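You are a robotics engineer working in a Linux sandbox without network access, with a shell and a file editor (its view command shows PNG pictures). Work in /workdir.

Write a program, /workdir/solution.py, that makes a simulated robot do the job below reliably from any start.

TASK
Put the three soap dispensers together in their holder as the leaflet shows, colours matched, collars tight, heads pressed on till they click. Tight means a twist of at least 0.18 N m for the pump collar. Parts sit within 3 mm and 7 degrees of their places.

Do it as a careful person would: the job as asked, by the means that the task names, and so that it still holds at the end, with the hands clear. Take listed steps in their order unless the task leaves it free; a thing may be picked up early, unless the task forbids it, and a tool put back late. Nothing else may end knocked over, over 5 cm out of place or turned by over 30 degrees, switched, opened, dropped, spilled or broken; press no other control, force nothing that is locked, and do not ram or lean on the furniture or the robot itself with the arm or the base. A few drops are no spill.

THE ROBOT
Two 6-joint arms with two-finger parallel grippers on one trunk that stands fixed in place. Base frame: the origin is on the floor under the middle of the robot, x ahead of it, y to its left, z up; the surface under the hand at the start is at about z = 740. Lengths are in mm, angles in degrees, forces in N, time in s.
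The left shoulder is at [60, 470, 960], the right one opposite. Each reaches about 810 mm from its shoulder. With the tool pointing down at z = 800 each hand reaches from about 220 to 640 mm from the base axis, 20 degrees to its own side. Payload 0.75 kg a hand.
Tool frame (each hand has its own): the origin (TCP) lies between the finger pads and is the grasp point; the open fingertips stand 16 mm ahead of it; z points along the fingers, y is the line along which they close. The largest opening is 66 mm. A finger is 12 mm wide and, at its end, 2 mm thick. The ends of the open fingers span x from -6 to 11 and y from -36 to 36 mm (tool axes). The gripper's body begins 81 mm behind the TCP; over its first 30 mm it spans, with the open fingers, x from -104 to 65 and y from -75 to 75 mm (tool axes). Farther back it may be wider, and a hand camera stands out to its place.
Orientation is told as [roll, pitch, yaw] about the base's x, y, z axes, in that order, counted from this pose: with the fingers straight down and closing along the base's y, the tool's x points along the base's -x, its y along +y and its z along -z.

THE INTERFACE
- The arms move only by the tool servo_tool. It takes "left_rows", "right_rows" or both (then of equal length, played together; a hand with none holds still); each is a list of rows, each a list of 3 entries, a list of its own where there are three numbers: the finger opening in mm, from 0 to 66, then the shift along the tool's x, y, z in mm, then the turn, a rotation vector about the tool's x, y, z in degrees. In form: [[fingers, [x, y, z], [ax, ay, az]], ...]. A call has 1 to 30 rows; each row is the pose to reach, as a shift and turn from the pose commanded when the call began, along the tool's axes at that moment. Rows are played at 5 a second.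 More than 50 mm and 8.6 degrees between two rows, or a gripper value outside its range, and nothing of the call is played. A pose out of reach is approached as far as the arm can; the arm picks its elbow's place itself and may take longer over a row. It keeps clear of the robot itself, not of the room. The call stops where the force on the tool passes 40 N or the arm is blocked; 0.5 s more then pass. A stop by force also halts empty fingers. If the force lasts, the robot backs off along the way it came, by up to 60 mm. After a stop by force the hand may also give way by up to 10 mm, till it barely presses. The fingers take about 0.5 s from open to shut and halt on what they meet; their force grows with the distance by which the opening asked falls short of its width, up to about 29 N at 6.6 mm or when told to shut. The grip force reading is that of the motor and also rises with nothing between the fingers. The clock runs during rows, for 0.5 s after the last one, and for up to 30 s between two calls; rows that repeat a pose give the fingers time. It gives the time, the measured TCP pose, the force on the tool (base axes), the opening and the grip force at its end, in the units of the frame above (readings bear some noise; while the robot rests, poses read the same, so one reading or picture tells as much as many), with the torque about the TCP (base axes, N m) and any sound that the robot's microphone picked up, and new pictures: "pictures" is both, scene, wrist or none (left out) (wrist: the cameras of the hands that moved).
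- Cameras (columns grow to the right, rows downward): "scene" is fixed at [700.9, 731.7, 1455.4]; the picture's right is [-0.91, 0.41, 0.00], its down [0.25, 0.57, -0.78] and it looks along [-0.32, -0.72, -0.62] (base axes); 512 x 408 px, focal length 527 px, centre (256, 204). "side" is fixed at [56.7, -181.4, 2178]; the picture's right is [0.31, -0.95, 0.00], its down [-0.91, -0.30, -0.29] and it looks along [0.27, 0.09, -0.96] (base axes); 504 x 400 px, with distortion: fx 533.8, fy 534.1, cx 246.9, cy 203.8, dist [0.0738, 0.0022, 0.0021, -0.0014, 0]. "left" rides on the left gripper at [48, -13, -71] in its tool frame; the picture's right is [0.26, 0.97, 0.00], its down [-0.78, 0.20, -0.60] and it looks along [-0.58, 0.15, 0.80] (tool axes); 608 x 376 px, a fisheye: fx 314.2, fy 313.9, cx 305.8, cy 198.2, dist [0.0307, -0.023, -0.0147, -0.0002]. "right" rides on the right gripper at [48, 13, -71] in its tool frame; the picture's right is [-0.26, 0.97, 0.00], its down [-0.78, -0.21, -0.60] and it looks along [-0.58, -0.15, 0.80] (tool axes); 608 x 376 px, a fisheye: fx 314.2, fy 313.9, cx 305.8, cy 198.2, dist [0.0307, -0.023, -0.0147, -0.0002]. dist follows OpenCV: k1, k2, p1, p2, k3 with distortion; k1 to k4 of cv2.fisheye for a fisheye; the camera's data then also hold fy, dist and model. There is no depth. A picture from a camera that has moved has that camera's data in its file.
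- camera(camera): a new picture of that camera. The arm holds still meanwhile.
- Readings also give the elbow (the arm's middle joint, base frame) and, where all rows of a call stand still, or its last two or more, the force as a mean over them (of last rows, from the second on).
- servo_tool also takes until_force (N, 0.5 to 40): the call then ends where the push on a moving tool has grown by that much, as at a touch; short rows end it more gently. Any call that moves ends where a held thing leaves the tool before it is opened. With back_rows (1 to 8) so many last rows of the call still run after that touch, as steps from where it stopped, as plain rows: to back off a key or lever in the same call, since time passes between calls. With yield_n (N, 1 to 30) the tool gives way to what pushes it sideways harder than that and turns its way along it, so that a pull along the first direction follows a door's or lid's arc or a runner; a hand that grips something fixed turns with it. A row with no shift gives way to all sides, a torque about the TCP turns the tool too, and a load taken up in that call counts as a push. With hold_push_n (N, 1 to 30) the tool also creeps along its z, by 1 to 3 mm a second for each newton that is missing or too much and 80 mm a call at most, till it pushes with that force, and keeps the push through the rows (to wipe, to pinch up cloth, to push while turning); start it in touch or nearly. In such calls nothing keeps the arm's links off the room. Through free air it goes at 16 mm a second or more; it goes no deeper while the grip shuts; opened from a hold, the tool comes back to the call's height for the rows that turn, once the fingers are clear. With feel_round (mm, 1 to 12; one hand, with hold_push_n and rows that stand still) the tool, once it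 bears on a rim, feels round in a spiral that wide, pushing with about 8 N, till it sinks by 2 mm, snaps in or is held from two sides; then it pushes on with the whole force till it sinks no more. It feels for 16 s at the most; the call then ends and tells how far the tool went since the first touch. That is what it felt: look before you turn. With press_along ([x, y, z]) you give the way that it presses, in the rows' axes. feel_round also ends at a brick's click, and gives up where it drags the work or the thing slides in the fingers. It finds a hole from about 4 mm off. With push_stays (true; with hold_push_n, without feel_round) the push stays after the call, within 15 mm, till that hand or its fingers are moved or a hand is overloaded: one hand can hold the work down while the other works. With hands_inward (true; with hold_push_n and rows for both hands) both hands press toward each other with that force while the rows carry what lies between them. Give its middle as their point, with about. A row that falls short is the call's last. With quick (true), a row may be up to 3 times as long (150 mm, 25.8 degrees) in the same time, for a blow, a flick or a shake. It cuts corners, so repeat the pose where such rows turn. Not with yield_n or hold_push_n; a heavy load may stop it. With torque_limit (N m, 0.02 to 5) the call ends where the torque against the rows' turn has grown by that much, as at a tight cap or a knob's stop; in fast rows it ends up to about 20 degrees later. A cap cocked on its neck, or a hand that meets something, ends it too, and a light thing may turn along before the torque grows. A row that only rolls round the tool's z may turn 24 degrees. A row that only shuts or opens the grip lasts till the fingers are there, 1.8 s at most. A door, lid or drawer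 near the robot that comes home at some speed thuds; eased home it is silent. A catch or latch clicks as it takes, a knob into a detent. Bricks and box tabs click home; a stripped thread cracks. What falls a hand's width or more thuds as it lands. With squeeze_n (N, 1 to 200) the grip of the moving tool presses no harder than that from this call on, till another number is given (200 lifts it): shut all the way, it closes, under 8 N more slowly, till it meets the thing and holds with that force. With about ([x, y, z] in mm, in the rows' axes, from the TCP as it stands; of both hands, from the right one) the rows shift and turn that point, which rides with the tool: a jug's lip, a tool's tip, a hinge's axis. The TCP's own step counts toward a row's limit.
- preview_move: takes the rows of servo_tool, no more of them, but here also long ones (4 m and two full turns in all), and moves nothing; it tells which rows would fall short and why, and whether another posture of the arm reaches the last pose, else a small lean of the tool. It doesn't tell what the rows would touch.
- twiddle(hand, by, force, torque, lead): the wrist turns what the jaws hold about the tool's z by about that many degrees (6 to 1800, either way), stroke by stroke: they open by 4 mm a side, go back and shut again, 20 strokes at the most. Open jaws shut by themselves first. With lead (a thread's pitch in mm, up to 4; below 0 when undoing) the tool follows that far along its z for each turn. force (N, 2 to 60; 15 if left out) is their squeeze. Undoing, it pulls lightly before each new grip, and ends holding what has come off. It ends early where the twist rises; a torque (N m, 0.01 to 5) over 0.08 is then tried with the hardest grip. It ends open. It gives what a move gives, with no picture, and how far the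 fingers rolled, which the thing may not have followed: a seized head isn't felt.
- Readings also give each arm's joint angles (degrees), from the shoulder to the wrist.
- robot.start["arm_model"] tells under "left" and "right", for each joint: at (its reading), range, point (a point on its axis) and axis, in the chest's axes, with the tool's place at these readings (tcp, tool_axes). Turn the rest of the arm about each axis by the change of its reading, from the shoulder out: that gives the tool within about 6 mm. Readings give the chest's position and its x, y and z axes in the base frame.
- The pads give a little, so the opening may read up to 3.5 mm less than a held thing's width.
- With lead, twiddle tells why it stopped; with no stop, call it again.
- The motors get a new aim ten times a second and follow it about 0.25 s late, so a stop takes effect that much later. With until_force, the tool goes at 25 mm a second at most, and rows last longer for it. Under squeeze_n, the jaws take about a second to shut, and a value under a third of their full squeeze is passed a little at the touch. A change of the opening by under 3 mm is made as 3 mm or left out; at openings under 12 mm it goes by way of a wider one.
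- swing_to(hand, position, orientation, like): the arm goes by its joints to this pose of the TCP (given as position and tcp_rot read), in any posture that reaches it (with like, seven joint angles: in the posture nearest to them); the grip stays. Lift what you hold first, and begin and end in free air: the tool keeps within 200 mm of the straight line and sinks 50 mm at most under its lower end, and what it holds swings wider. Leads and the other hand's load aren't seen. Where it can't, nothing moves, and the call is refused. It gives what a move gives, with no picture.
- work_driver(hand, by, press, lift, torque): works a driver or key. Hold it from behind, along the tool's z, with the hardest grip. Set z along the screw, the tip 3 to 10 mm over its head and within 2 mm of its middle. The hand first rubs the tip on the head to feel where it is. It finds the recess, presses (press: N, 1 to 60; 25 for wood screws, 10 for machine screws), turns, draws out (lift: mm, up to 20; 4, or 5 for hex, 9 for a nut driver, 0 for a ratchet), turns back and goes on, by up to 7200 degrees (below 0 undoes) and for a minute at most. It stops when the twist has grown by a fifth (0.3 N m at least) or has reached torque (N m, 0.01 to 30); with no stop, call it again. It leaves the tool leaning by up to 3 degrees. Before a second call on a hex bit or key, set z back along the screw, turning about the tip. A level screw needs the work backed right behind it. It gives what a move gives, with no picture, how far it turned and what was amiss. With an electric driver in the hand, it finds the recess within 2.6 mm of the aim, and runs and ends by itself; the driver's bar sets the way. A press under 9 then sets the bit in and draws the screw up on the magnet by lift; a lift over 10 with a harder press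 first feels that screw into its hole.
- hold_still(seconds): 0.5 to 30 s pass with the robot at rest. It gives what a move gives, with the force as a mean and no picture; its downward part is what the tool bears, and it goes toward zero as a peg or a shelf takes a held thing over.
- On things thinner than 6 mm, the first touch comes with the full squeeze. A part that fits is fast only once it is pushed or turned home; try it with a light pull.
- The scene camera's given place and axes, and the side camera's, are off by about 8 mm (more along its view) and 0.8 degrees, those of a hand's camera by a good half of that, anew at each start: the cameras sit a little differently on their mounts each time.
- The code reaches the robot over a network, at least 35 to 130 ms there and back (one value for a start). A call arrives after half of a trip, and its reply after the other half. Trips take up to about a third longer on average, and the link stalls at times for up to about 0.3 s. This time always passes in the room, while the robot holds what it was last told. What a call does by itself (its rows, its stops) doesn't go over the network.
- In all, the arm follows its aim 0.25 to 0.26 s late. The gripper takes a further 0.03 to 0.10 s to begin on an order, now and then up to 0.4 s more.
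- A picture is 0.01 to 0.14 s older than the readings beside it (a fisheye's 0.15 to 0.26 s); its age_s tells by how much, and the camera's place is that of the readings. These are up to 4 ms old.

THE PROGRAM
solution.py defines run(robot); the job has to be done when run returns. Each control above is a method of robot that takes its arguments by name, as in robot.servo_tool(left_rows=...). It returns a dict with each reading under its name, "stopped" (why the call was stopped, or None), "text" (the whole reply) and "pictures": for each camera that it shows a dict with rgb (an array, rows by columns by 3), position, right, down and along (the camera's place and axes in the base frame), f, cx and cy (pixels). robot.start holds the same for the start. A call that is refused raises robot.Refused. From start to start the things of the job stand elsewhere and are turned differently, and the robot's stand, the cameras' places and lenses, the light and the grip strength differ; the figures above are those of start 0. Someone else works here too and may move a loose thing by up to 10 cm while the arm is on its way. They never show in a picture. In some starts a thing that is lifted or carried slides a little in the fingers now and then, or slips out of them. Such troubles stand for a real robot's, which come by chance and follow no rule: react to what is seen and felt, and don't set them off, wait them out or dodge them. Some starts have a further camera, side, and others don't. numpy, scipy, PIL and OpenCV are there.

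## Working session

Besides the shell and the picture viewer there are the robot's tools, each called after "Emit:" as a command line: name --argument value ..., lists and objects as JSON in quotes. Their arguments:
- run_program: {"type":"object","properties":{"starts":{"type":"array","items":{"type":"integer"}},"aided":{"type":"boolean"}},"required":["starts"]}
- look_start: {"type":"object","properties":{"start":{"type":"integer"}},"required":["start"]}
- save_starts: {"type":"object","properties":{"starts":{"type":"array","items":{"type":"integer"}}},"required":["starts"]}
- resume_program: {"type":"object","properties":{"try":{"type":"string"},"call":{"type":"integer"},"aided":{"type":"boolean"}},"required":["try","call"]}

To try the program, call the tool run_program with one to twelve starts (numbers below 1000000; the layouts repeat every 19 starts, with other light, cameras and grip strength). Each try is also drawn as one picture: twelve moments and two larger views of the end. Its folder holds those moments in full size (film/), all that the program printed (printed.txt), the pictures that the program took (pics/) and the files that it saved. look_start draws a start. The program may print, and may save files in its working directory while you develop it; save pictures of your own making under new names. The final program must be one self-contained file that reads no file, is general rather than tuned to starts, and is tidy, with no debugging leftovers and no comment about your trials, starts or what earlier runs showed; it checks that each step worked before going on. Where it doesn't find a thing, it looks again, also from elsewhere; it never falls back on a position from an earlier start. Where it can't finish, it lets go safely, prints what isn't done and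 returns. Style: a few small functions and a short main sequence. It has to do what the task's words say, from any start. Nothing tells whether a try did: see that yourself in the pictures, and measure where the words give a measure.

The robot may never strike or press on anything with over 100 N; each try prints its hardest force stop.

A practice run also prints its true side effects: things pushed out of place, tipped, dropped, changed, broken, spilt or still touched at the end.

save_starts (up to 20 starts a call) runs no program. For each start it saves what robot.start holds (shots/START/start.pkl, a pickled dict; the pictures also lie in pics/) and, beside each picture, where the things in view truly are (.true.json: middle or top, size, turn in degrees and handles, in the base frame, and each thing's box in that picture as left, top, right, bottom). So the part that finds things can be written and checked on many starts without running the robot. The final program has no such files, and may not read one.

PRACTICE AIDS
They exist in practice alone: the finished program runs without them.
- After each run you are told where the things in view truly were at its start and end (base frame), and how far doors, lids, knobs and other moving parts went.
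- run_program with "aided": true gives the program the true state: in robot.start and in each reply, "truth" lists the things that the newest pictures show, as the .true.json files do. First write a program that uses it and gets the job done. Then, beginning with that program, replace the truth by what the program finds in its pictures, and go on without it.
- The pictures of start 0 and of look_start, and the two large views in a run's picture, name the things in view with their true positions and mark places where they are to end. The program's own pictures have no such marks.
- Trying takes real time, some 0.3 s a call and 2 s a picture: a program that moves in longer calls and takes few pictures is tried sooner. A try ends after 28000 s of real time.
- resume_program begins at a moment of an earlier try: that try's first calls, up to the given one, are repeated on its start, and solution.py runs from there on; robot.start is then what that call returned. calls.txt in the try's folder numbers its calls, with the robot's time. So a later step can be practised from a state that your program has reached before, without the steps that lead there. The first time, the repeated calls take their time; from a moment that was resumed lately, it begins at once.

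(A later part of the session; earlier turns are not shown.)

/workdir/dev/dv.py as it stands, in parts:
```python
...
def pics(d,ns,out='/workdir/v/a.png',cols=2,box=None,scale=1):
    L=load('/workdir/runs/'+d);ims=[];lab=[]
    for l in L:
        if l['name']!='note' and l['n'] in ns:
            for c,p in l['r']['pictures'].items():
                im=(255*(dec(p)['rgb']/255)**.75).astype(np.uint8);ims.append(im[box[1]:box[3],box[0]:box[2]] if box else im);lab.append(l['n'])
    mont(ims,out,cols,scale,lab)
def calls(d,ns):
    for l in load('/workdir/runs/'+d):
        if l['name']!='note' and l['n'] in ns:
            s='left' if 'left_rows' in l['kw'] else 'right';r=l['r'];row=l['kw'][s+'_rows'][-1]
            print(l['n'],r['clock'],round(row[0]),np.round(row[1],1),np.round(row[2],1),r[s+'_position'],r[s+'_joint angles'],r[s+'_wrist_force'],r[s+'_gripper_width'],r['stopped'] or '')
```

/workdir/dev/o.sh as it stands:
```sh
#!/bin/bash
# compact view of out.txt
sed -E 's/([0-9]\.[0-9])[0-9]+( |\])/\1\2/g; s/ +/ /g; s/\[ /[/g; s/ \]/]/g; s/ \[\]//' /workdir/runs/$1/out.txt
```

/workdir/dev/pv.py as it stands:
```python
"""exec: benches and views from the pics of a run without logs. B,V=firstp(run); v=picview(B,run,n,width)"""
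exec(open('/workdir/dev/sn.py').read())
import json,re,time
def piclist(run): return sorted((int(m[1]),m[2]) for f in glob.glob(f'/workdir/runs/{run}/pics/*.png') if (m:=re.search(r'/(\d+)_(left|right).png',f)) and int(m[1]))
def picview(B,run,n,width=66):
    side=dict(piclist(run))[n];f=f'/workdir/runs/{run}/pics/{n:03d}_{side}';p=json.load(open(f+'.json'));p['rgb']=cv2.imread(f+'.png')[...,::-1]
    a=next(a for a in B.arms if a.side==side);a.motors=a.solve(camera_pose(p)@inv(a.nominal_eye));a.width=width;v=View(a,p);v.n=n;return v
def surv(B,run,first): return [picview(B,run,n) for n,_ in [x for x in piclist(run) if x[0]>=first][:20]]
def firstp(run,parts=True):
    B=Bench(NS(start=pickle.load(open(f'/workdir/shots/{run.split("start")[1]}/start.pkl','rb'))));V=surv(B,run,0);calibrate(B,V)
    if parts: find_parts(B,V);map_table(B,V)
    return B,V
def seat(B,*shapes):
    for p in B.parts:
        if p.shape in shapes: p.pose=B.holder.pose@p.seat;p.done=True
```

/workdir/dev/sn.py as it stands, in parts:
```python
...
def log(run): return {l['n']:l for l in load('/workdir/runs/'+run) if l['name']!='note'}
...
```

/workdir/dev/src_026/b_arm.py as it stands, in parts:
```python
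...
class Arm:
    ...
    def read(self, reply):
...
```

View /workdir/runs/030_start120/film.png

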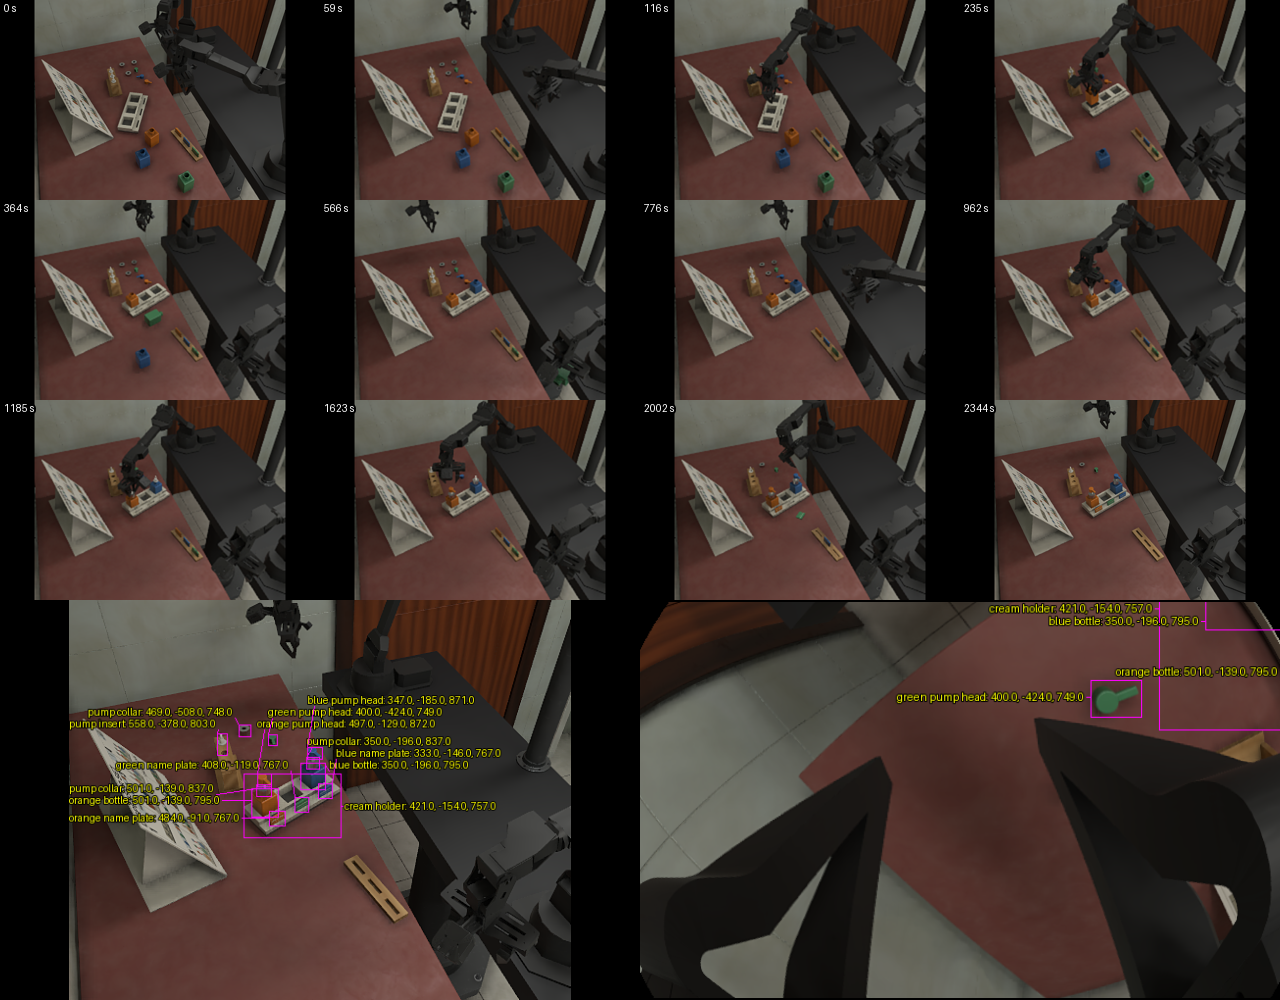

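```bash
cd /workdir; cat > /tmp/a9.py <<'EOF'
exec(open('/workdir/dev/pv.py').read())
pics('030_start120',[266,280]);calls('030_start120',[277,278,279,280,281]);calls('030_start110',[3034,3035,3036,3037])
print([t for t in log('030_start120')[280]['r']['truth'] if 'green bottle' in t['name']])
print(log('030_start120')[281]['r']['text'][:400]);print(log('030_start110')[3037]['r']['text'][:400])
EOF
python /tmp/a9.py; for s in 103 106 110 114 121; do dev/o.sh 030_start$s | grep -v -e ' g ' -e glided -e track -e fallen | grep -B5 "TROUBLE the collar.* is not" | cut -c1-150; done
```

```text
277 499.0 0 [0. 0. 0.] [0. 0. 0.] [406.8, -25.9, 773.0] [64.9, 63.5, 0.0, 45.5, -34.0, 69.0, -85.2] [-2.3, 3.0, 1.6] 49.4 
278 500.7 0 [ 19.5   5.4 -28.9] [-1.2  0.1 -0.9] [406.5, -24.6, 788.5] [64.9, 62.1, 0.0, 45.3, -33.4, 70.8, -86.2] [0.6, -1.9, -5.0] 49.4 
279 506.9 0 [-18.4  11.8 -31.9] [ -5.8 -84.4 -46.9] [382.0, -51.5, 827.2] [42.7, 58.3, 0.0, 57.9, 63.7, 66.8, -105.5] [0.3, -1.6, 0.7] 49.0 
280 507.6 0 [0. 0. 0.] [0. 0. 0.] [382.0, -51.5, 827.2] [42.7, 58.3, 0.0, 57.9, 63.7, 66.8, -105.5] [0.0, -0.7, 0.7] 49.0 
281 509.8 0 [23.8 -2.4 17.5] [  1.9 -37.5  -0.2] [370.3, -57.6, 804.4] [41.0, 70.5, 0.0, 52.0, 84.3, 77.9, -116.7] [-7.7, 6.2, 3.8] 49.0 
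3034 4524.6 0 [ 0.9 -0.3  0.9] [ 0.1 -0.1  0. ] [453.0, 215.3, 758.8] [18.0, 68.9, 0.0, 49.4, 38.4, 103.5, -137.8] [-9.1, 4.5, 9.8] 44.8 
3035 4526.0 0 [-7.5  2.  -9.6] [-0.5  0.3  0.5] [453.4, 214.8, 758.8] [18.0, 69.0, 0.0, 49.1, 38.5, 103.6, -137.7] [4.8, -1.5, -0.4] 44.8 
3036 4527.4 59 [0. 0. 0.] [0. 0. 0.] [453.5, 214.8, 758.8] [18.0, 69.0, 0.0, 49.0, 38.5, 103.6, -137.7] [-2.9, 0.1, -0.2] 58.8 
3037 4528.7 59 [  5.6  -3.1 -44.5] [-0.5 -0.2 -0.9] [469.6, 223.2, 772.0] [16.6, 70.2, 0.0, 43.6, 38.7, 107.1, -136.0] [-11.6, 1.9, 3.2] 58.8 
[{'name': 'green bottle', 'centre': [389.0, -51.0, 822.0], 'size': [50.0, 50.0, 90.0], 'yaw': 60.0, 'tilt': 38, 'foot_top_z': [771.0, 873.0]}]
clock: 509.8
left_position: [370.3, -57.6, 804.4]
left_tcp_rot: [-21.6, -78.0, -101.7]
left_wrist_force: [-7.7, 6.2, 3.8]
left_torque: [0.13, -0.03, 0.06]
left_gripper_width: 49.0
left_grasp_force: 23.0
left_joint angles: [41.0, 70.5, 0.0, 52.0, 84.3, 77.9, -116.7]
left_elbow: [287.9, 270.8, 1003.9]
left hand out of reach, approached as far as the arm can: row 7 (row 7: joint 2 at its end (1 is at
clock: 4528.7
left_position: [469.6, 223.2, 772.0]
left_tcp_rot: [-0.4, -55.7, -149.8]
left_wrist_force: [-11.6, 1.9, 3.2]
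left_torque: [-0.04, -0.1, 0.03]
left_gripper_width: 58.8
left_grasp_force: 0.0
left_joint angles: [16.6, 70.2, 0.0, 43.6, 38.7, 107.1, -136.0]
left_elbow: [350.0, 384.2, 1005.8]
left hand out of reach, approached as far as the arm can: row 4 (row 4: joint 2 at its end (1 is a
[777 1352] ASIDE collar (blue) [362.2 -368.2 757.1 -83.3 -34.5 -11.8]
[780 1368] recheck collar (blue) [-0.6 0.9 -0. 0. 0. 0.2]
[789 1379] grasp right 50.0 [-0.4 -0.2 0.1 -0.1 -0.3 0.1] 32.2
[793 1390] grip [-0.6 0.4 1. -0.1 -0.2 0.4] 0.83
[801 1399] set [-0.1 0.4 -2.5] 1
[805 1405] TROUBLE the collar (blue) is not where it should be 
[693 1232] recheck collar (blue) [-0.3 -0.7 -0.5 -0.1 -0. 0.3]
[701 1241] grasp right 49.9 [-0.8 0.2 0.8 0.1 -0.5 0.2] 32.0
[705 1252] grip [-1.8 0.9 2.7 -0.7 -0.6 2.8] 0.73
[705 1252] grip [-4.5 -0.8 10.9 0.2 1.1 2.1] 0.86
[711 1259] set [-0.6 -0.1 -2.2] 1
[715 1264] TROUBLE the collar (blue) is not where it should be 
[1038 1849] grip [-0.4 0.2 1.4 0.1 0.6 0.9] 0.75
[1047 1859] set [0.8 1.2 0.7] 0
[1051 1865] recheck collar (green) [0.9 -1.7 0.3 0. -0. 1.]
[1054 1874] recheck collar (green) [0.2 0.6 -0.2 0. -0. 0.4]
[1063 1885] grasp right 0.0 [-0.3 0.4 2.2 0.1 -0.1 -0.3] 33.1
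[1068 1894] TROUBLE the collar (green) is not seen in the fingers 
```

View /workdir/v/a.png

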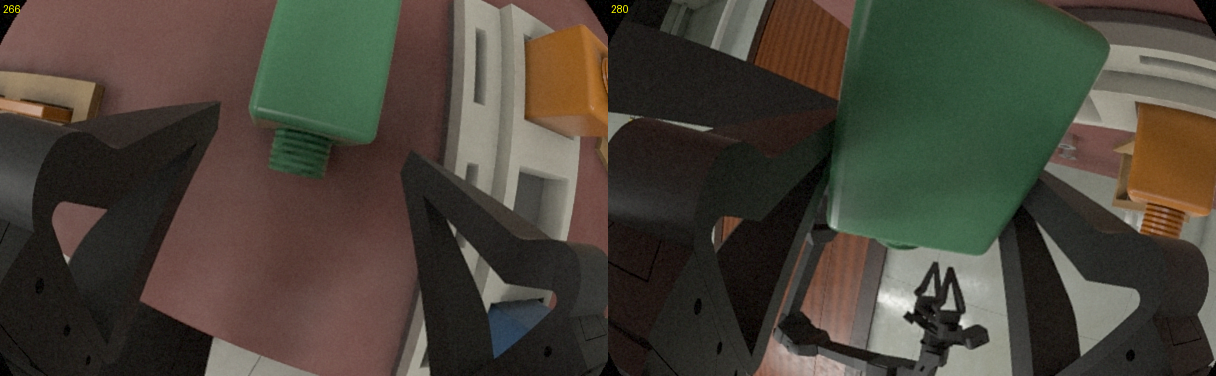

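```bash
cd /workdir && wc -l src/*.py && cat src/a_geom.py src/b_arm.py
```

```text
  113 src/a_geom.py
  198 src/b_arm.py
   77 src/c_shape.py
  107 src/d_parts.py
  176 src/e_view.py
   42 src/f_calib.py
   82 src/g_find.py
  176 src/h_bench.py
  277 src/i_plan.py
  253 src/j_skill.py
  122 src/k_main.py
 1623 total
"""Put three soap dispensers together in their holder.

The arms calibrate themselves against the holder, find every part by fitting its shape to the
hand cameras' pictures, and follow the leaflet: bottles, inserts, collars, heads, name plates.
Lengths are in mm, angles in degrees, poses are 4 x 4 matrices in the base frame.
"""
import copy
import functools
import itertools

import cv2
import numpy as np
from numpy.linalg import inv, norm
from scipy import ndimage
from scipy.optimize import least_squares
from scipy.spatial import ConvexHull
from scipy.spatial.transform import Rotation

TABLE_Z = 740.0
TABLE_MIDDLE, TABLE_HALF = np.array([520, 0]), np.array([310, 700])
TABLE_COLOUR = np.array([100, 64, 63], np.float32)
PLATFORM_X, PLATFORM_Z = 185.0, 836.0  # front edge of the stand that bears the arms
UP = np.array([0.0, 0.0, 1.0])


class Trouble(RuntimeError):
    """A step did not work."""


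def altered(original, **changes):
    changed = copy.copy(original)
    vars(changed).update(changes)
    return changed


# ---------------------------------------------------------------- geometry

def shift(x=0.0, y=0.0, z=0.0):
    pose = np.eye(4)
    pose[:3, 3] = x, y, z
    return pose


def turn(axis, degrees):
    """The turn about 'x', 'y' or 'z', for one angle or an array of them."""
    angle = np.radians(degrees)
    i, j = {"x": (1, 2), "y": (2, 0), "z": (0, 1)}[axis]
    pose = np.tile(np.eye(4), np.shape(angle) + (1, 1))
    pose[..., i, i] = pose[..., j, j] = np.cos(angle)
    pose[..., j, i], pose[..., i, j] = np.sin(angle), -np.sin(angle)
    return pose


def from_twist(numbers):
    pose = shift(*numbers[:3])
    pose[:3, :3] = cv2.Rodrigues(np.radians(numbers[3:]))[0]
    return pose


def twist(pose):
    """Shift and rotation vector of a pose."""
    rotation = Rotation.from_matrix(pose[..., :3, :3]).as_rotvec(degrees=True)
    return np.concatenate([pose[..., :3, 3], rotation], -1)


def place(pose, points):
    return np.asarray(points) @ pose[:3, :3].T + pose[:3, 3]


def unit(vectors):
    return vectors / (norm(vectors, axis=-1, keepdims=True) + 1e-12)


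def wrap(degrees, period=360.0):
    return (degrees + period / 2) % period - period / 2


def heading(vector):
    return np.degrees(np.arctan2(vector[..., 1], vector[..., 0]))


def lean(pose):
    """Angle between a pose's z and the vertical line."""
    return np.degrees(np.arccos(np.minimum(abs(pose[..., 2, 2]), 1)))


def tumbles(pose):
    """By how many quarter turns a thing has fallen over: 0 if upright, 1 on its side, 2 upside down."""
    return round(np.arccos(np.clip(pose[2, 2], -1, 1)) / (np.pi / 2))


def raised(pose, height):
    return shift(z=height) @ pose


def erect(pose):
    return shift(*pose[:3, 3]) @ turn("z", heading(pose[:3, 0]))


def flat(pose):
    return raised(erect(pose), TABLE_Z - pose[2, 3])


def jiggled(pose):
    """A few poses around this one, as far off as a thing may be set down."""
    return [shift(x, y) @ pose @ turn("z", x * y / 12) for x in (-6, 6) for y in (-6, 6)]


def spun(pose, step, period=360):
    """A pose turned about the vertical in steps."""
    return turn("z", np.arange(0, period, step)) @ pose


# ---------------------------------------------------------------- arms

JOINT_AXES = "zyyzyz"
LINKS = np.array([[0, 0, 0], [59.55, 0, 300], [0, 0, 300], [0, 0, 0], [0, 0, 0], [0, 0, 199.8]])
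JOINT_RANGE = np.array([[-120, -35, 29, -80, 18, -168], [120, 68, 155, 80, 121, 168]])
STIFFNESS = np.array([75, 265, 240, 50, 140, 50]) * 1000 * np.pi / 180  # N mm per degree
FRICTION = np.array([0.35, 0.7, 0.4, 0.12, 0.05, 0.3])  # how far the joints trail their aims
STEERING = np.array([0.3, 0, 0, 1, 1, 0])  # the joints that answer best to small changes
ROLL = np.eye(6)[5]
DOWN = turn("y", 180)
OPEN = 66.0


def link_frames(shoulder, joints):
    frame, frames = shift(*shoulder), []
    for k, axis in enumerate(JOINT_AXES):
        frame = frame @ turn(axis, joints[..., k]) @ shift(*LINKS[k])
        frames.append(frame)
    return frames


def solve_joints(shoulder, pose):
    """Joint angles for one tool pose or many, elbow up; NaN where it is out of reach."""
    wrist = pose[..., :3, 3] - LINKS[5, 2] * pose[..., :3, 2] - shoulder
    span, upper, fore = norm(wrist, axis=-1), norm(LINKS[1]), LINKS[2, 2]
    crank = np.arctan2(LINKS[1, 0], LINKS[1, 2])
    with np.errstate(invalid="ignore"):
        elbow = np.arccos((span ** 2 - upper ** 2 - fore ** 2) / (2 * upper * fore)) + crank
        rise = np.arccos((span ** 2 + upper ** 2 - fore ** 2) / (2 * upper * span)) + crank
    lift = np.arccos(wrist[..., 2] / span) - rise
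    forearm = turn("z", heading(wrist)) @ turn("y", np.degrees(lift + elbow))
    hand = np.swapaxes(forearm, -1, -2) @ pose
    bend = np.arccos(np.clip(hand[..., 2, 2], -1, 1))
    roll = np.arctan2(hand[..., 2, 1], -hand[..., 2, 0])
    return np.stack([heading(wrist), np.degrees(lift), np.degrees(elbow),
                     heading(hand[..., :, 2]), np.degrees(bend), np.degrees(roll)], -1)


def sag(joints):
    """How far the joints give under the arm's own weight."""
    upper, fore = np.sin(np.radians([joints[..., 1:2] + 11, joints[..., 1:2] + joints[..., 2:3]]))
    return upper * [0, 1, 0, 0, 0, 0] + fore * [0, 0.5, 0.67, 0, 0, 0]


def in_range(joints, slack=0.0):
    return ((joints > JOINT_RANGE[0] - slack) & (joints < JOINT_RANGE[1] + slack)).all(-1)


class Arm:
    """One arm, moved in true poses: joint offsets, friction and softness are allowed for."""

    def __init__(self, robot, side):
        self.robot, self.side = robot, side
        start = robot.start
        self.shoulder = np.add(start["chest position"], start["arm_model"][side]["point"][1])
        self.offsets = np.zeros(6)
        self.opening, self.load, self.grip, self.clicked = OPEN, None, None, False
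        self.gains = np.ones(3, np.float32)
        self.read(start)
        self.rest()
        self.eye = self.nominal_eye = inv(self.reading) @ camera_pose(start["pictures"][side])

    def forward(self, joints):
        return link_frames(self.shoulder, joints)[-1]

    def solve(self, pose):
        return solve_joints(self.shoulder, pose)

    @property
    def joints(self):
        return self.motors + self.offsets

    @property
    def aim(self):
        return self.motor_aim + self.offsets

    @property
    def pose(self):
        return self.forward(self.joints)

    def carried(self, tool):
        return [self.load.at(tool @ inv(self.grip))] if self.load else []

    def read(self, reply):
        roll, pitch, yaw = reply[f"{self.side}_tcp_rot"]
        self.reading = (shift(*reply[f"{self.side}_position"])
                        @ turn("z", yaw) @ turn("y", pitch) @ turn("x", roll) @ DOWN)
        self.motors = self.solve(self.reading)
        self.width = reply[f"{self.side}_gripper_width"]
        self.force = np.array(reply[f"{self.side}_wrist_force"])
        self.torque = np.array(reply[f"{self.side}_torque"])
        self.clicked |= any(sound in str(reply.get("heard")) for sound in ("snap", "click"))
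        return reply

    def rest(self):
        """Take it that the arm aims at where it stands, as it does after a stop."""
        self.motor_aim, self.lead = self.motors, np.zeros(6)

    def levers(self, joints, tip=np.eye(4)):
        """How far a point of the tool shifts for a radian of each joint."""
        frames = link_frames(self.shoulder, joints)
        pivots = [shift(*self.shoulder)] + frames[:-1]
        return np.array([np.cross(pivot[:3, "xyz".index(axis)], (frames[-1] @ tip - pivot)[:3, 3])
                         for pivot, axis in zip(pivots, JOINT_AXES)])

    def give(self, joints, force):
        """How far beyond these angles the motors must aim for the tool to push with a force."""
        return self.levers(joints) @ force / STIFFNESS

    def send(self, steps, **options):
        rows = [[self.opening, step[:3], step[3:]] for step in steps.tolist()]
        try:
            return self.read(self.robot.servo_tool(**{f"{self.side}_rows": rows}, **options))
        except self.robot.Refused as refusal:
            raise Trouble(f"the {self.side} arm refused a move: {refusal}") from refusal

    def play(self, aims):
        """Aim at these joint angles, row by row."""
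        if np.isnan(aims).any():
            raise Trouble(f"out of the {self.side} arm's reach")
        for first in range(0, len(aims), 30):
            motors = np.array([self.aim, *aims[first:first + 30]]) - self.offsets
            poses = self.forward(motors - sag(motors))
            reply = self.send(twist(inv(poses[0]) @ poses[1:]))
            self.motor_aim = motors[-1]
            if reply["stopped"] or "out of reach" in reply["text"]:
                self.rest()
                raise Trouble(f"the {self.side} arm stopped: {reply['stopped'] or 'out of reach'}")

    def line(self, start, goal, speed):
        """Joint angles, one set a row, that take the tool straight to the goal and ease it in."""
        first, last = self.solve(start), self.solve(goal)
        if np.isnan(first + last).any():
            raise Trouble(f"out of the {self.side} arm's reach")
        for count in itertools.count(3):
            share = np.linspace(0, 1, count + 1)[:, None]
            share = share ** 2 * (3 - 2 * share)
            swung = first + share * (last - first)
            poses = self.forward(swung)
            poses[:, :3, 3] = start[:3, 3] + share * (goal - start)[:3, 3]
            path = self.solve(poses) if in_range(self.solve(poses), 8).all() else swung
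            steps = twist(inv(self.forward(path[:-1])) @ self.forward(path[1:]))
            if norm(steps[:, :3], axis=1).max() < speed / 5 and norm(steps[:, 3:], axis=1).max() < 7:
                return path

    def move(self, *goals, speed=190.0):
        """Go through poses in free air, leading each joint by its friction, and learn from where it ends."""
        legs = [self.line(start, goal, speed)[1:] for start, goal in zip((self.pose,) + goals, goals)
                if not np.allclose(start, goal)]
        path, aims = np.concatenate([[self.joints]] + legs), [self.joints + self.lead]
        for before, joints in zip(path, path[1:]):
            change = np.clip(2 * (joints - before), -0.7 * FRICTION, 0.7 * FRICTION)
            self.lead = np.clip(self.lead + change, -FRICTION, FRICTION)
            aims.append(joints + self.lead)
        self.play(aims + 2 * aims[-1:])
        self.motor_aim = self.motor_aim + 0.25 * np.clip(self.joints - path[-1], -1.5, 1.5)

    def glide(self, goal, way=-UP, steer=0.5, patience=0):
        """Creep along a way to the goal, steering onto its line by the wrist, unless something holds the tool up."""
        tip, lag = inv(self.grip) if self.load else PAD, 0.0
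        for _ in range(60):
            error = ((goal - self.pose) @ tip)[:3, 3]
            ahead = error @ way
            patience -= ahead < 0.8
            say("    g", ahead, error - ahead * way, lag, self.force)
            held_up = lag + min(self.force[2], 9) > 13
            if held_up or ahead < 0.8 and (patience < 0 or norm(error - ahead * way) < 0.6):
                if steer: say("   glided", 0, ahead, norm(error - ahead * way), lag)
                return
            pace = np.clip(ahead / 4, 1.5, 5) * (ahead >= 0.8)
            levers = STEERING[:, None] * self.levers(self.joints, tip) @ (np.eye(3) - np.outer(way, way))
            swerve = STEERING * (levers @ np.linalg.solve(levers.T @ levers + 1600 * np.eye(3), error))
            aim = self.solve(shift(*pace * way) @ self.forward(self.aim)) + steer * np.degrees(swerve)
            self.play([(self.aim + 3 * aim) / 4, aim])
            advance = ahead - ((goal - self.pose) @ tip)[:3, 3] @ way
            lag = max(0, lag + pace - 2 * advance)

    def fingers(self, opening):
        self.opening, self.clicked = float(min(opening, OPEN)), False
        self.send(np.zeros((3, 6)))

    def look(self):
        return View(self, self.send(np.zeros((1, 6)), pictures="wrist")["pictures"][self.side])

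    def lookout(self, bearing, reach, tilt, roll):
        """A pose high over the table; the bearing counts toward the other arm."""
        inward = 1 if self.side == "right" else -1
        return (shift(*self.shoulder[:2], TABLE_Z + 260) @ turn("z", inward * bearing) @ shift(reach)
                @ turn("y", -tilt) @ turn("x", inward * roll / 3) @ turn("z", inward * roll) @ DOWN)


def camera_pose(picture):
    pose = shift(*picture["position"])
    axes = np.column_stack([picture["right"], picture["down"], picture["along"]])
    pose[:3, :3] = Rotation.from_matrix(axes).as_matrix()
    return pose
```

```bash
cd /workdir && cat src/c_shape.py src/d_parts.py
```

```text
# ---------------------------------------------------------------- shapes

def block(xs, ys, zs, bevel=0.0):
    corners = np.array(list(itertools.product(xs, ys, zs)), float)
    inward = np.sign(corners.mean(0) - corners) * bevel
    return np.concatenate([corners + inward * (1 - axis) for axis in np.eye(3)])


def lathe(*profile):
    """The corners of a round solid, from pairs of radius and height."""
    return np.concatenate([turn("z", np.arange(0, 360, 15))[:, :3, :3] @ [r, 0, z] for r, z in profile])


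def rectangle(x0, x1, y0, y1, z):
    return np.array([[x0, y0, z], [x1, y0, z], [x1, y1, z], [x0, y1, z]], float)


def edge_marks(start, end, outward, face, other_face, spacing):
    count = int(np.ceil(norm(end - start) / spacing))
    return [[start + (end - start) * (k + 0.5) / count, unit(end - start), outward, face, other_face]
            for k in range(count)]


class Shape:
    """Convex solids, with marks along their edges.

    A mark holds a point, the edge's direction, the way out of the solid and the two faces' normals.
    Rims are the outlines of top faces or, at height 0, of the underside.
    """

    def __init__(self, *solids, rims=(), spacing=4.0):
        self.solids, marks, rim_marks = [], [], []
        for corners in solids:
            hull = ConvexHull(corners)
            self.solids.append(np.unique(hull.equations.round(5), axis=0))
            for one, neighbours in enumerate(hull.neighbors):
                for other in neighbours[neighbours > one]:
                    faces = hull.equations[[one, other], :3]
                    if faces[0] @ faces[1] < 0.9999:
                        ends = corners[np.intersect1d(hull.simplices[one], hull.simplices[other])]
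                        marks += edge_marks(*ends, faces.sum(0), *faces, spacing)
        for rim in rims:
            face = UP if rim[0, 2] else -UP
            for start, end in zip(rim, np.roll(rim, -1, 0)):
                rim_marks += edge_marks(start, end, np.cross(end - start, UP), face, 0 * face, spacing)
        self.corners = np.unique(np.concatenate(solids), axis=0)
        self.points = np.concatenate([np.array(marks)[:, 0], self.corners, [solid.mean(0) for solid in solids]])
        self.marks, self.rims = np.array(marks), np.reshape(rim_marks, (-1, 5, 3))
        self.middle = (self.points.min(0) + self.points.max(0)) / 2
        self.radius = norm(self.points - self.middle, axis=1).max()

    def above(self, level):
        """The same shape, known in pictures only by its marks above a level."""
        return altered(self, marks=self.marks[self.marks[:, 0, 2] >= level])

    def known_by(self, pose):
        """The marks to seek in pictures: the silhouette; if there are rims, those that face up, or the upper half."""
        if not len(self.rims):
            return self.marks
        rims = self.rims[self.rims[:, 3] @ pose[2, :3] > 0.7]
        return rims if len(rims) else self.marks[self.marks[:, 2] @ pose[2, :3] > 0.2]

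    def distance(self, points):
        return np.min([(planes[:, :3] @ points.T + planes[:, 3:]).max(0) for planes in self.solids], 0)

    def hides(self, eye, points, margin):
        """Which points lie behind the solids, grown by the margin, as seen from the eye."""
        hidden, rays = np.zeros(len(points), bool), points - eye
        near = norm(np.cross(unit(rays), self.middle - eye), axis=1) < self.radius + margin + 1
        for planes in self.solids if near.any() else []:
            slope = planes[:, :3] @ rays[near].T + 1e-9
            share = (margin - planes[:, 3] - planes[:, :3] @ eye)[:, None] / slope
            enters = np.where(slope < 0, share, 0).max(0, initial=0)
            hidden[near] |= enters < np.where(slope > 0, share, 1).min(0, initial=1)
        return hidden


# ---------------------------------------------------------------- the parts and the hands

POCKETS = {"orange": -80, "green": 0, "blue": 80}
HOLDER = Shape(
    block((-125, 125), (-22, 50), (0, 34)), block((-125, 125), (-50, 50), (0, 22)),
    rims=[rectangle(-125, 125, -22, 50, 34), rectangle(-125, 125, -50, -21, 22)]
    + [rectangle(x - 26.75, x + 26.75, -13, 40.5, 34)[::-1] for x in POCKETS.values()]
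    + [rectangle(x - 23.15, x + 23.15, -42.2, -34.2, 22)[::-1] for x in POCKETS.values()], spacing=7)
BOTTLE = Shape(block((-24.8, 24.8), (-24.8, 24.8), (0, 72), 2.3), lathe((13, 70), (13, 89.7)))
INSERT = Shape(lathe((2.7, 0), (2.7, 35)), lathe((2.7, 31.7), (9.5, 46), (9.5, 71)), lathe((12.7, 70.2), (12.7, 72)),
               lathe((6.5, 71), (6.5, 85.3)), lathe((3, 85), (3, 101.8)), spacing=3)
COLLAR = Shape(lathe((17.1, 0), (17.1, 17)), spacing=3,
               rims=[lathe((17.1, 17)), lathe((7.1, 17))[::-1], lathe((17.1, 0)), lathe((14.2, 0))[::-1]])
SPOUT = block((-4.2, 4.2), (-33.3, 0), (11.4, 18), 0.8)
HEAD = Shape(lathe((11.9, 0), (11.9, 17.7), (10.4, 19.2)), SPOUT, spacing=2.5)
PLATE = Shape(block((-21.85, 21.85), (-2.85, 2.85), (0.15, 33.85), 0.6), spacing=2.5)
RACK = Shape(block((-73, 73), (-21, 21), (0, 81)), block((-79, 79), (-38, 38), (0, 7)), spacing=8)
STAND = Shape(block((-99, 99), (-20, 20), (0, 14)), spacing=8)
PERIODS = {HOLDER: 360, BOTTLE: 90, INSERT: 15, COLLAR: 15, HEAD: 360, PLATE: 180}  # of their symmetry
# How a fallen part may lie: its tilt, and its turn about its own axis.
FALLS = {BOTTLE: [(90, 0)], INSERT: [(82, 0)], COLLAR: [(90, 0), (180, 0)], HEAD: [(90, 13), (90, 167), (180, 0)],
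         PLATE: [(90, 90)]}

WEDGE = np.concatenate([rectangle(-1.6, 8.4, -0.1, 1.7, 15.6), rectangle(-30.4, 24.4, 8, 37.1, -65)])
KNUCKLE = place(shift(20, 0, -58) @ turn("x", -90), lathe((11.5, 7.5), (11.5, 27)))
FINGERS = {side: Shape(WEDGE * [1, side, 1], KNUCKLE * [1, side, 1]) for side in (1, -1)}
PALM = Shape(block((-18, 22), (-76, 76), (-86, -60)), block((-28, 36), (-38, 38), (-220, -80)),
             block((-109, 0), (-24, 24), (-132, -82)), block((30, 66), (-25, 25), (-92, -68)), spacing=8)
FINGERTIPS = Shape(*[(WEDGE + [0, OPEN / 2, 0]) * [1, side, 1] for side in (1, -1)], spacing=2).above(-32)


class Thing:
    def __init__(self, shape, pose=None, colour=None, name=None):
        self.shape, self.pose, self.colour, self.name = shape, pose, colour, name

    @property
    def middle(self):
        return place(self.pose, self.shape.middle)

    def at(self, pose):
        return Thing(self.shape, pose, self.colour, self.name)

    def gap(self, others, enough=30.0):
        """The distance to the nearest of the other things, up to what is enough."""
        for other in others:
            if norm(self.middle - other.middle) < self.shape.radius + other.shape.radius + enough:
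                between = inv(other.pose) @ self.pose
                enough = min(enough, other.shape.distance(place(between, self.shape.points)).min(),
                             self.shape.distance(place(inv(between), other.shape.points)).min())
        return enough


PLATFORM = Thing(Shape(block((0, PLATFORM_X), (-620, 620), (TABLE_Z, PLATFORM_Z)), spacing=20), np.eye(4))


def fingers_at(tool, width):
    return [Thing(shape, tool @ shift(y=side * width / 2)) for side, shape in FINGERS.items()]


def hand_at(tool, width):
    return fingers_at(tool, width) + [Thing(PALM, tool)]


PAD = shift(2.5, 0, 10)  # where the fingers bear on a part


def grips(height, width, yaws, tilts, cost=0.0, spot=(0, 0)):
    """Ways to hold a part: the tool's pose in its frame, the width between the fingers and a cost."""
    return [(shift(*spot, height) @ turn("z", yaw) @ turn("y", -tilt) @ DOWN @ inv(PAD), width, cost + (tilt / 25) ** 2)
            for yaw in yaws for tilt in tilts]


def clear_of(solid, holds):
    thing = Thing(Shape(solid), np.eye(4))
    return [hold for hold in holds if thing.gap(fingers_at(*hold[:2])) > -0.5]


STRAIGHT = 0.1  # a grip that costs less than this is from straight above
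MAKESHIFT = 4.0  # a grip that costs this much will move a part, but not fit it
ROUND = range(0, 360, 15)
GRIPS = {
    BOTTLE: grips(58, 50, range(0, 360, 90), range(-40, 61, 10)) + grips(82, 26, ROUND, range(0, 51, 10), MAKESHIFT),
    INSERT: grips(83, 13, ROUND, range(0, 61, 10)),
    COLLAR: grips(9.5, 34, ROUND, range(0, 51, 10)),
    HEAD: clear_of(SPOUT, grips(10.5, 24, range(0, 360, 10), range(0, 51, 10)))
    + grips(13.5, 45, (0, 180), range(0, 51, 10), 2 * MAKESHIFT, (0, -10.7)),
    PLATE: grips(27, 44, (90, 270), range(-10, 51, 5)),  # tilted farther back, the camera sees it edge on
    HOLDER: [hold for x in (-40, 40) for hold in grips(21, 26.5, (90, 270), range(-30, 31, 10), 0, (x, 14))],
}
# The point and width by which a fallen part is held.
CROSS_GRIPS = {BOTTLE: ((0, 0, 55), 50), INSERT: ((0, 0, 83), 13), COLLAR: ((0, 0, 9), 34),
               HEAD: ((0, -10.7, 13.5), 45), PLATE: ((0, 0, 24), 44)}
SLOT_GRIPS = [grip for grip, _, cost in GRIPS[PLATE] if grip[1, 2] > 0.4 and cost < MAKESHIFT]  # clear of the pumps
SEATS = {BOTTLE: (13.75, 10), INSERT: (13.75, 30), COLLAR: (13.75, 88), HEAD: (13.75, 122), PLATE: (-38.2, 10)}
DEPTHS = {BOTTLE: 24, INSERT: 71, COLLAR: 45, HEAD: 11, PLATE: 12}  # of the straight way into the seat
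# Heights over its seat at which a part meets the rim, may be let go, and comes to rest by its own weight.
ENTRIES = {BOTTLE: (24, 12, 0), INSERT: (62, 8, 0), COLLAR: (14, 17, 9), HEAD: (10, 11.5, 8), PLATE: (12, 6, 0)}
NAMES = {BOTTLE: "bottle", INSERT: "pump insert", COLLAR: "collar", HEAD: "pump head", PLATE: "name plate"}


class Part(Thing):
    def __init__(self, shape, bay):
        super().__init__(shape, None, "grey" if shape in (INSERT, COLLAR) else bay, f"{NAMES[shape]} ({bay})")
        self.bay, self.seat = bay, shift(POCKETS[bay], *SEATS[shape])
        self.done, self.clicked, self.mishaps = False, False, 0
```

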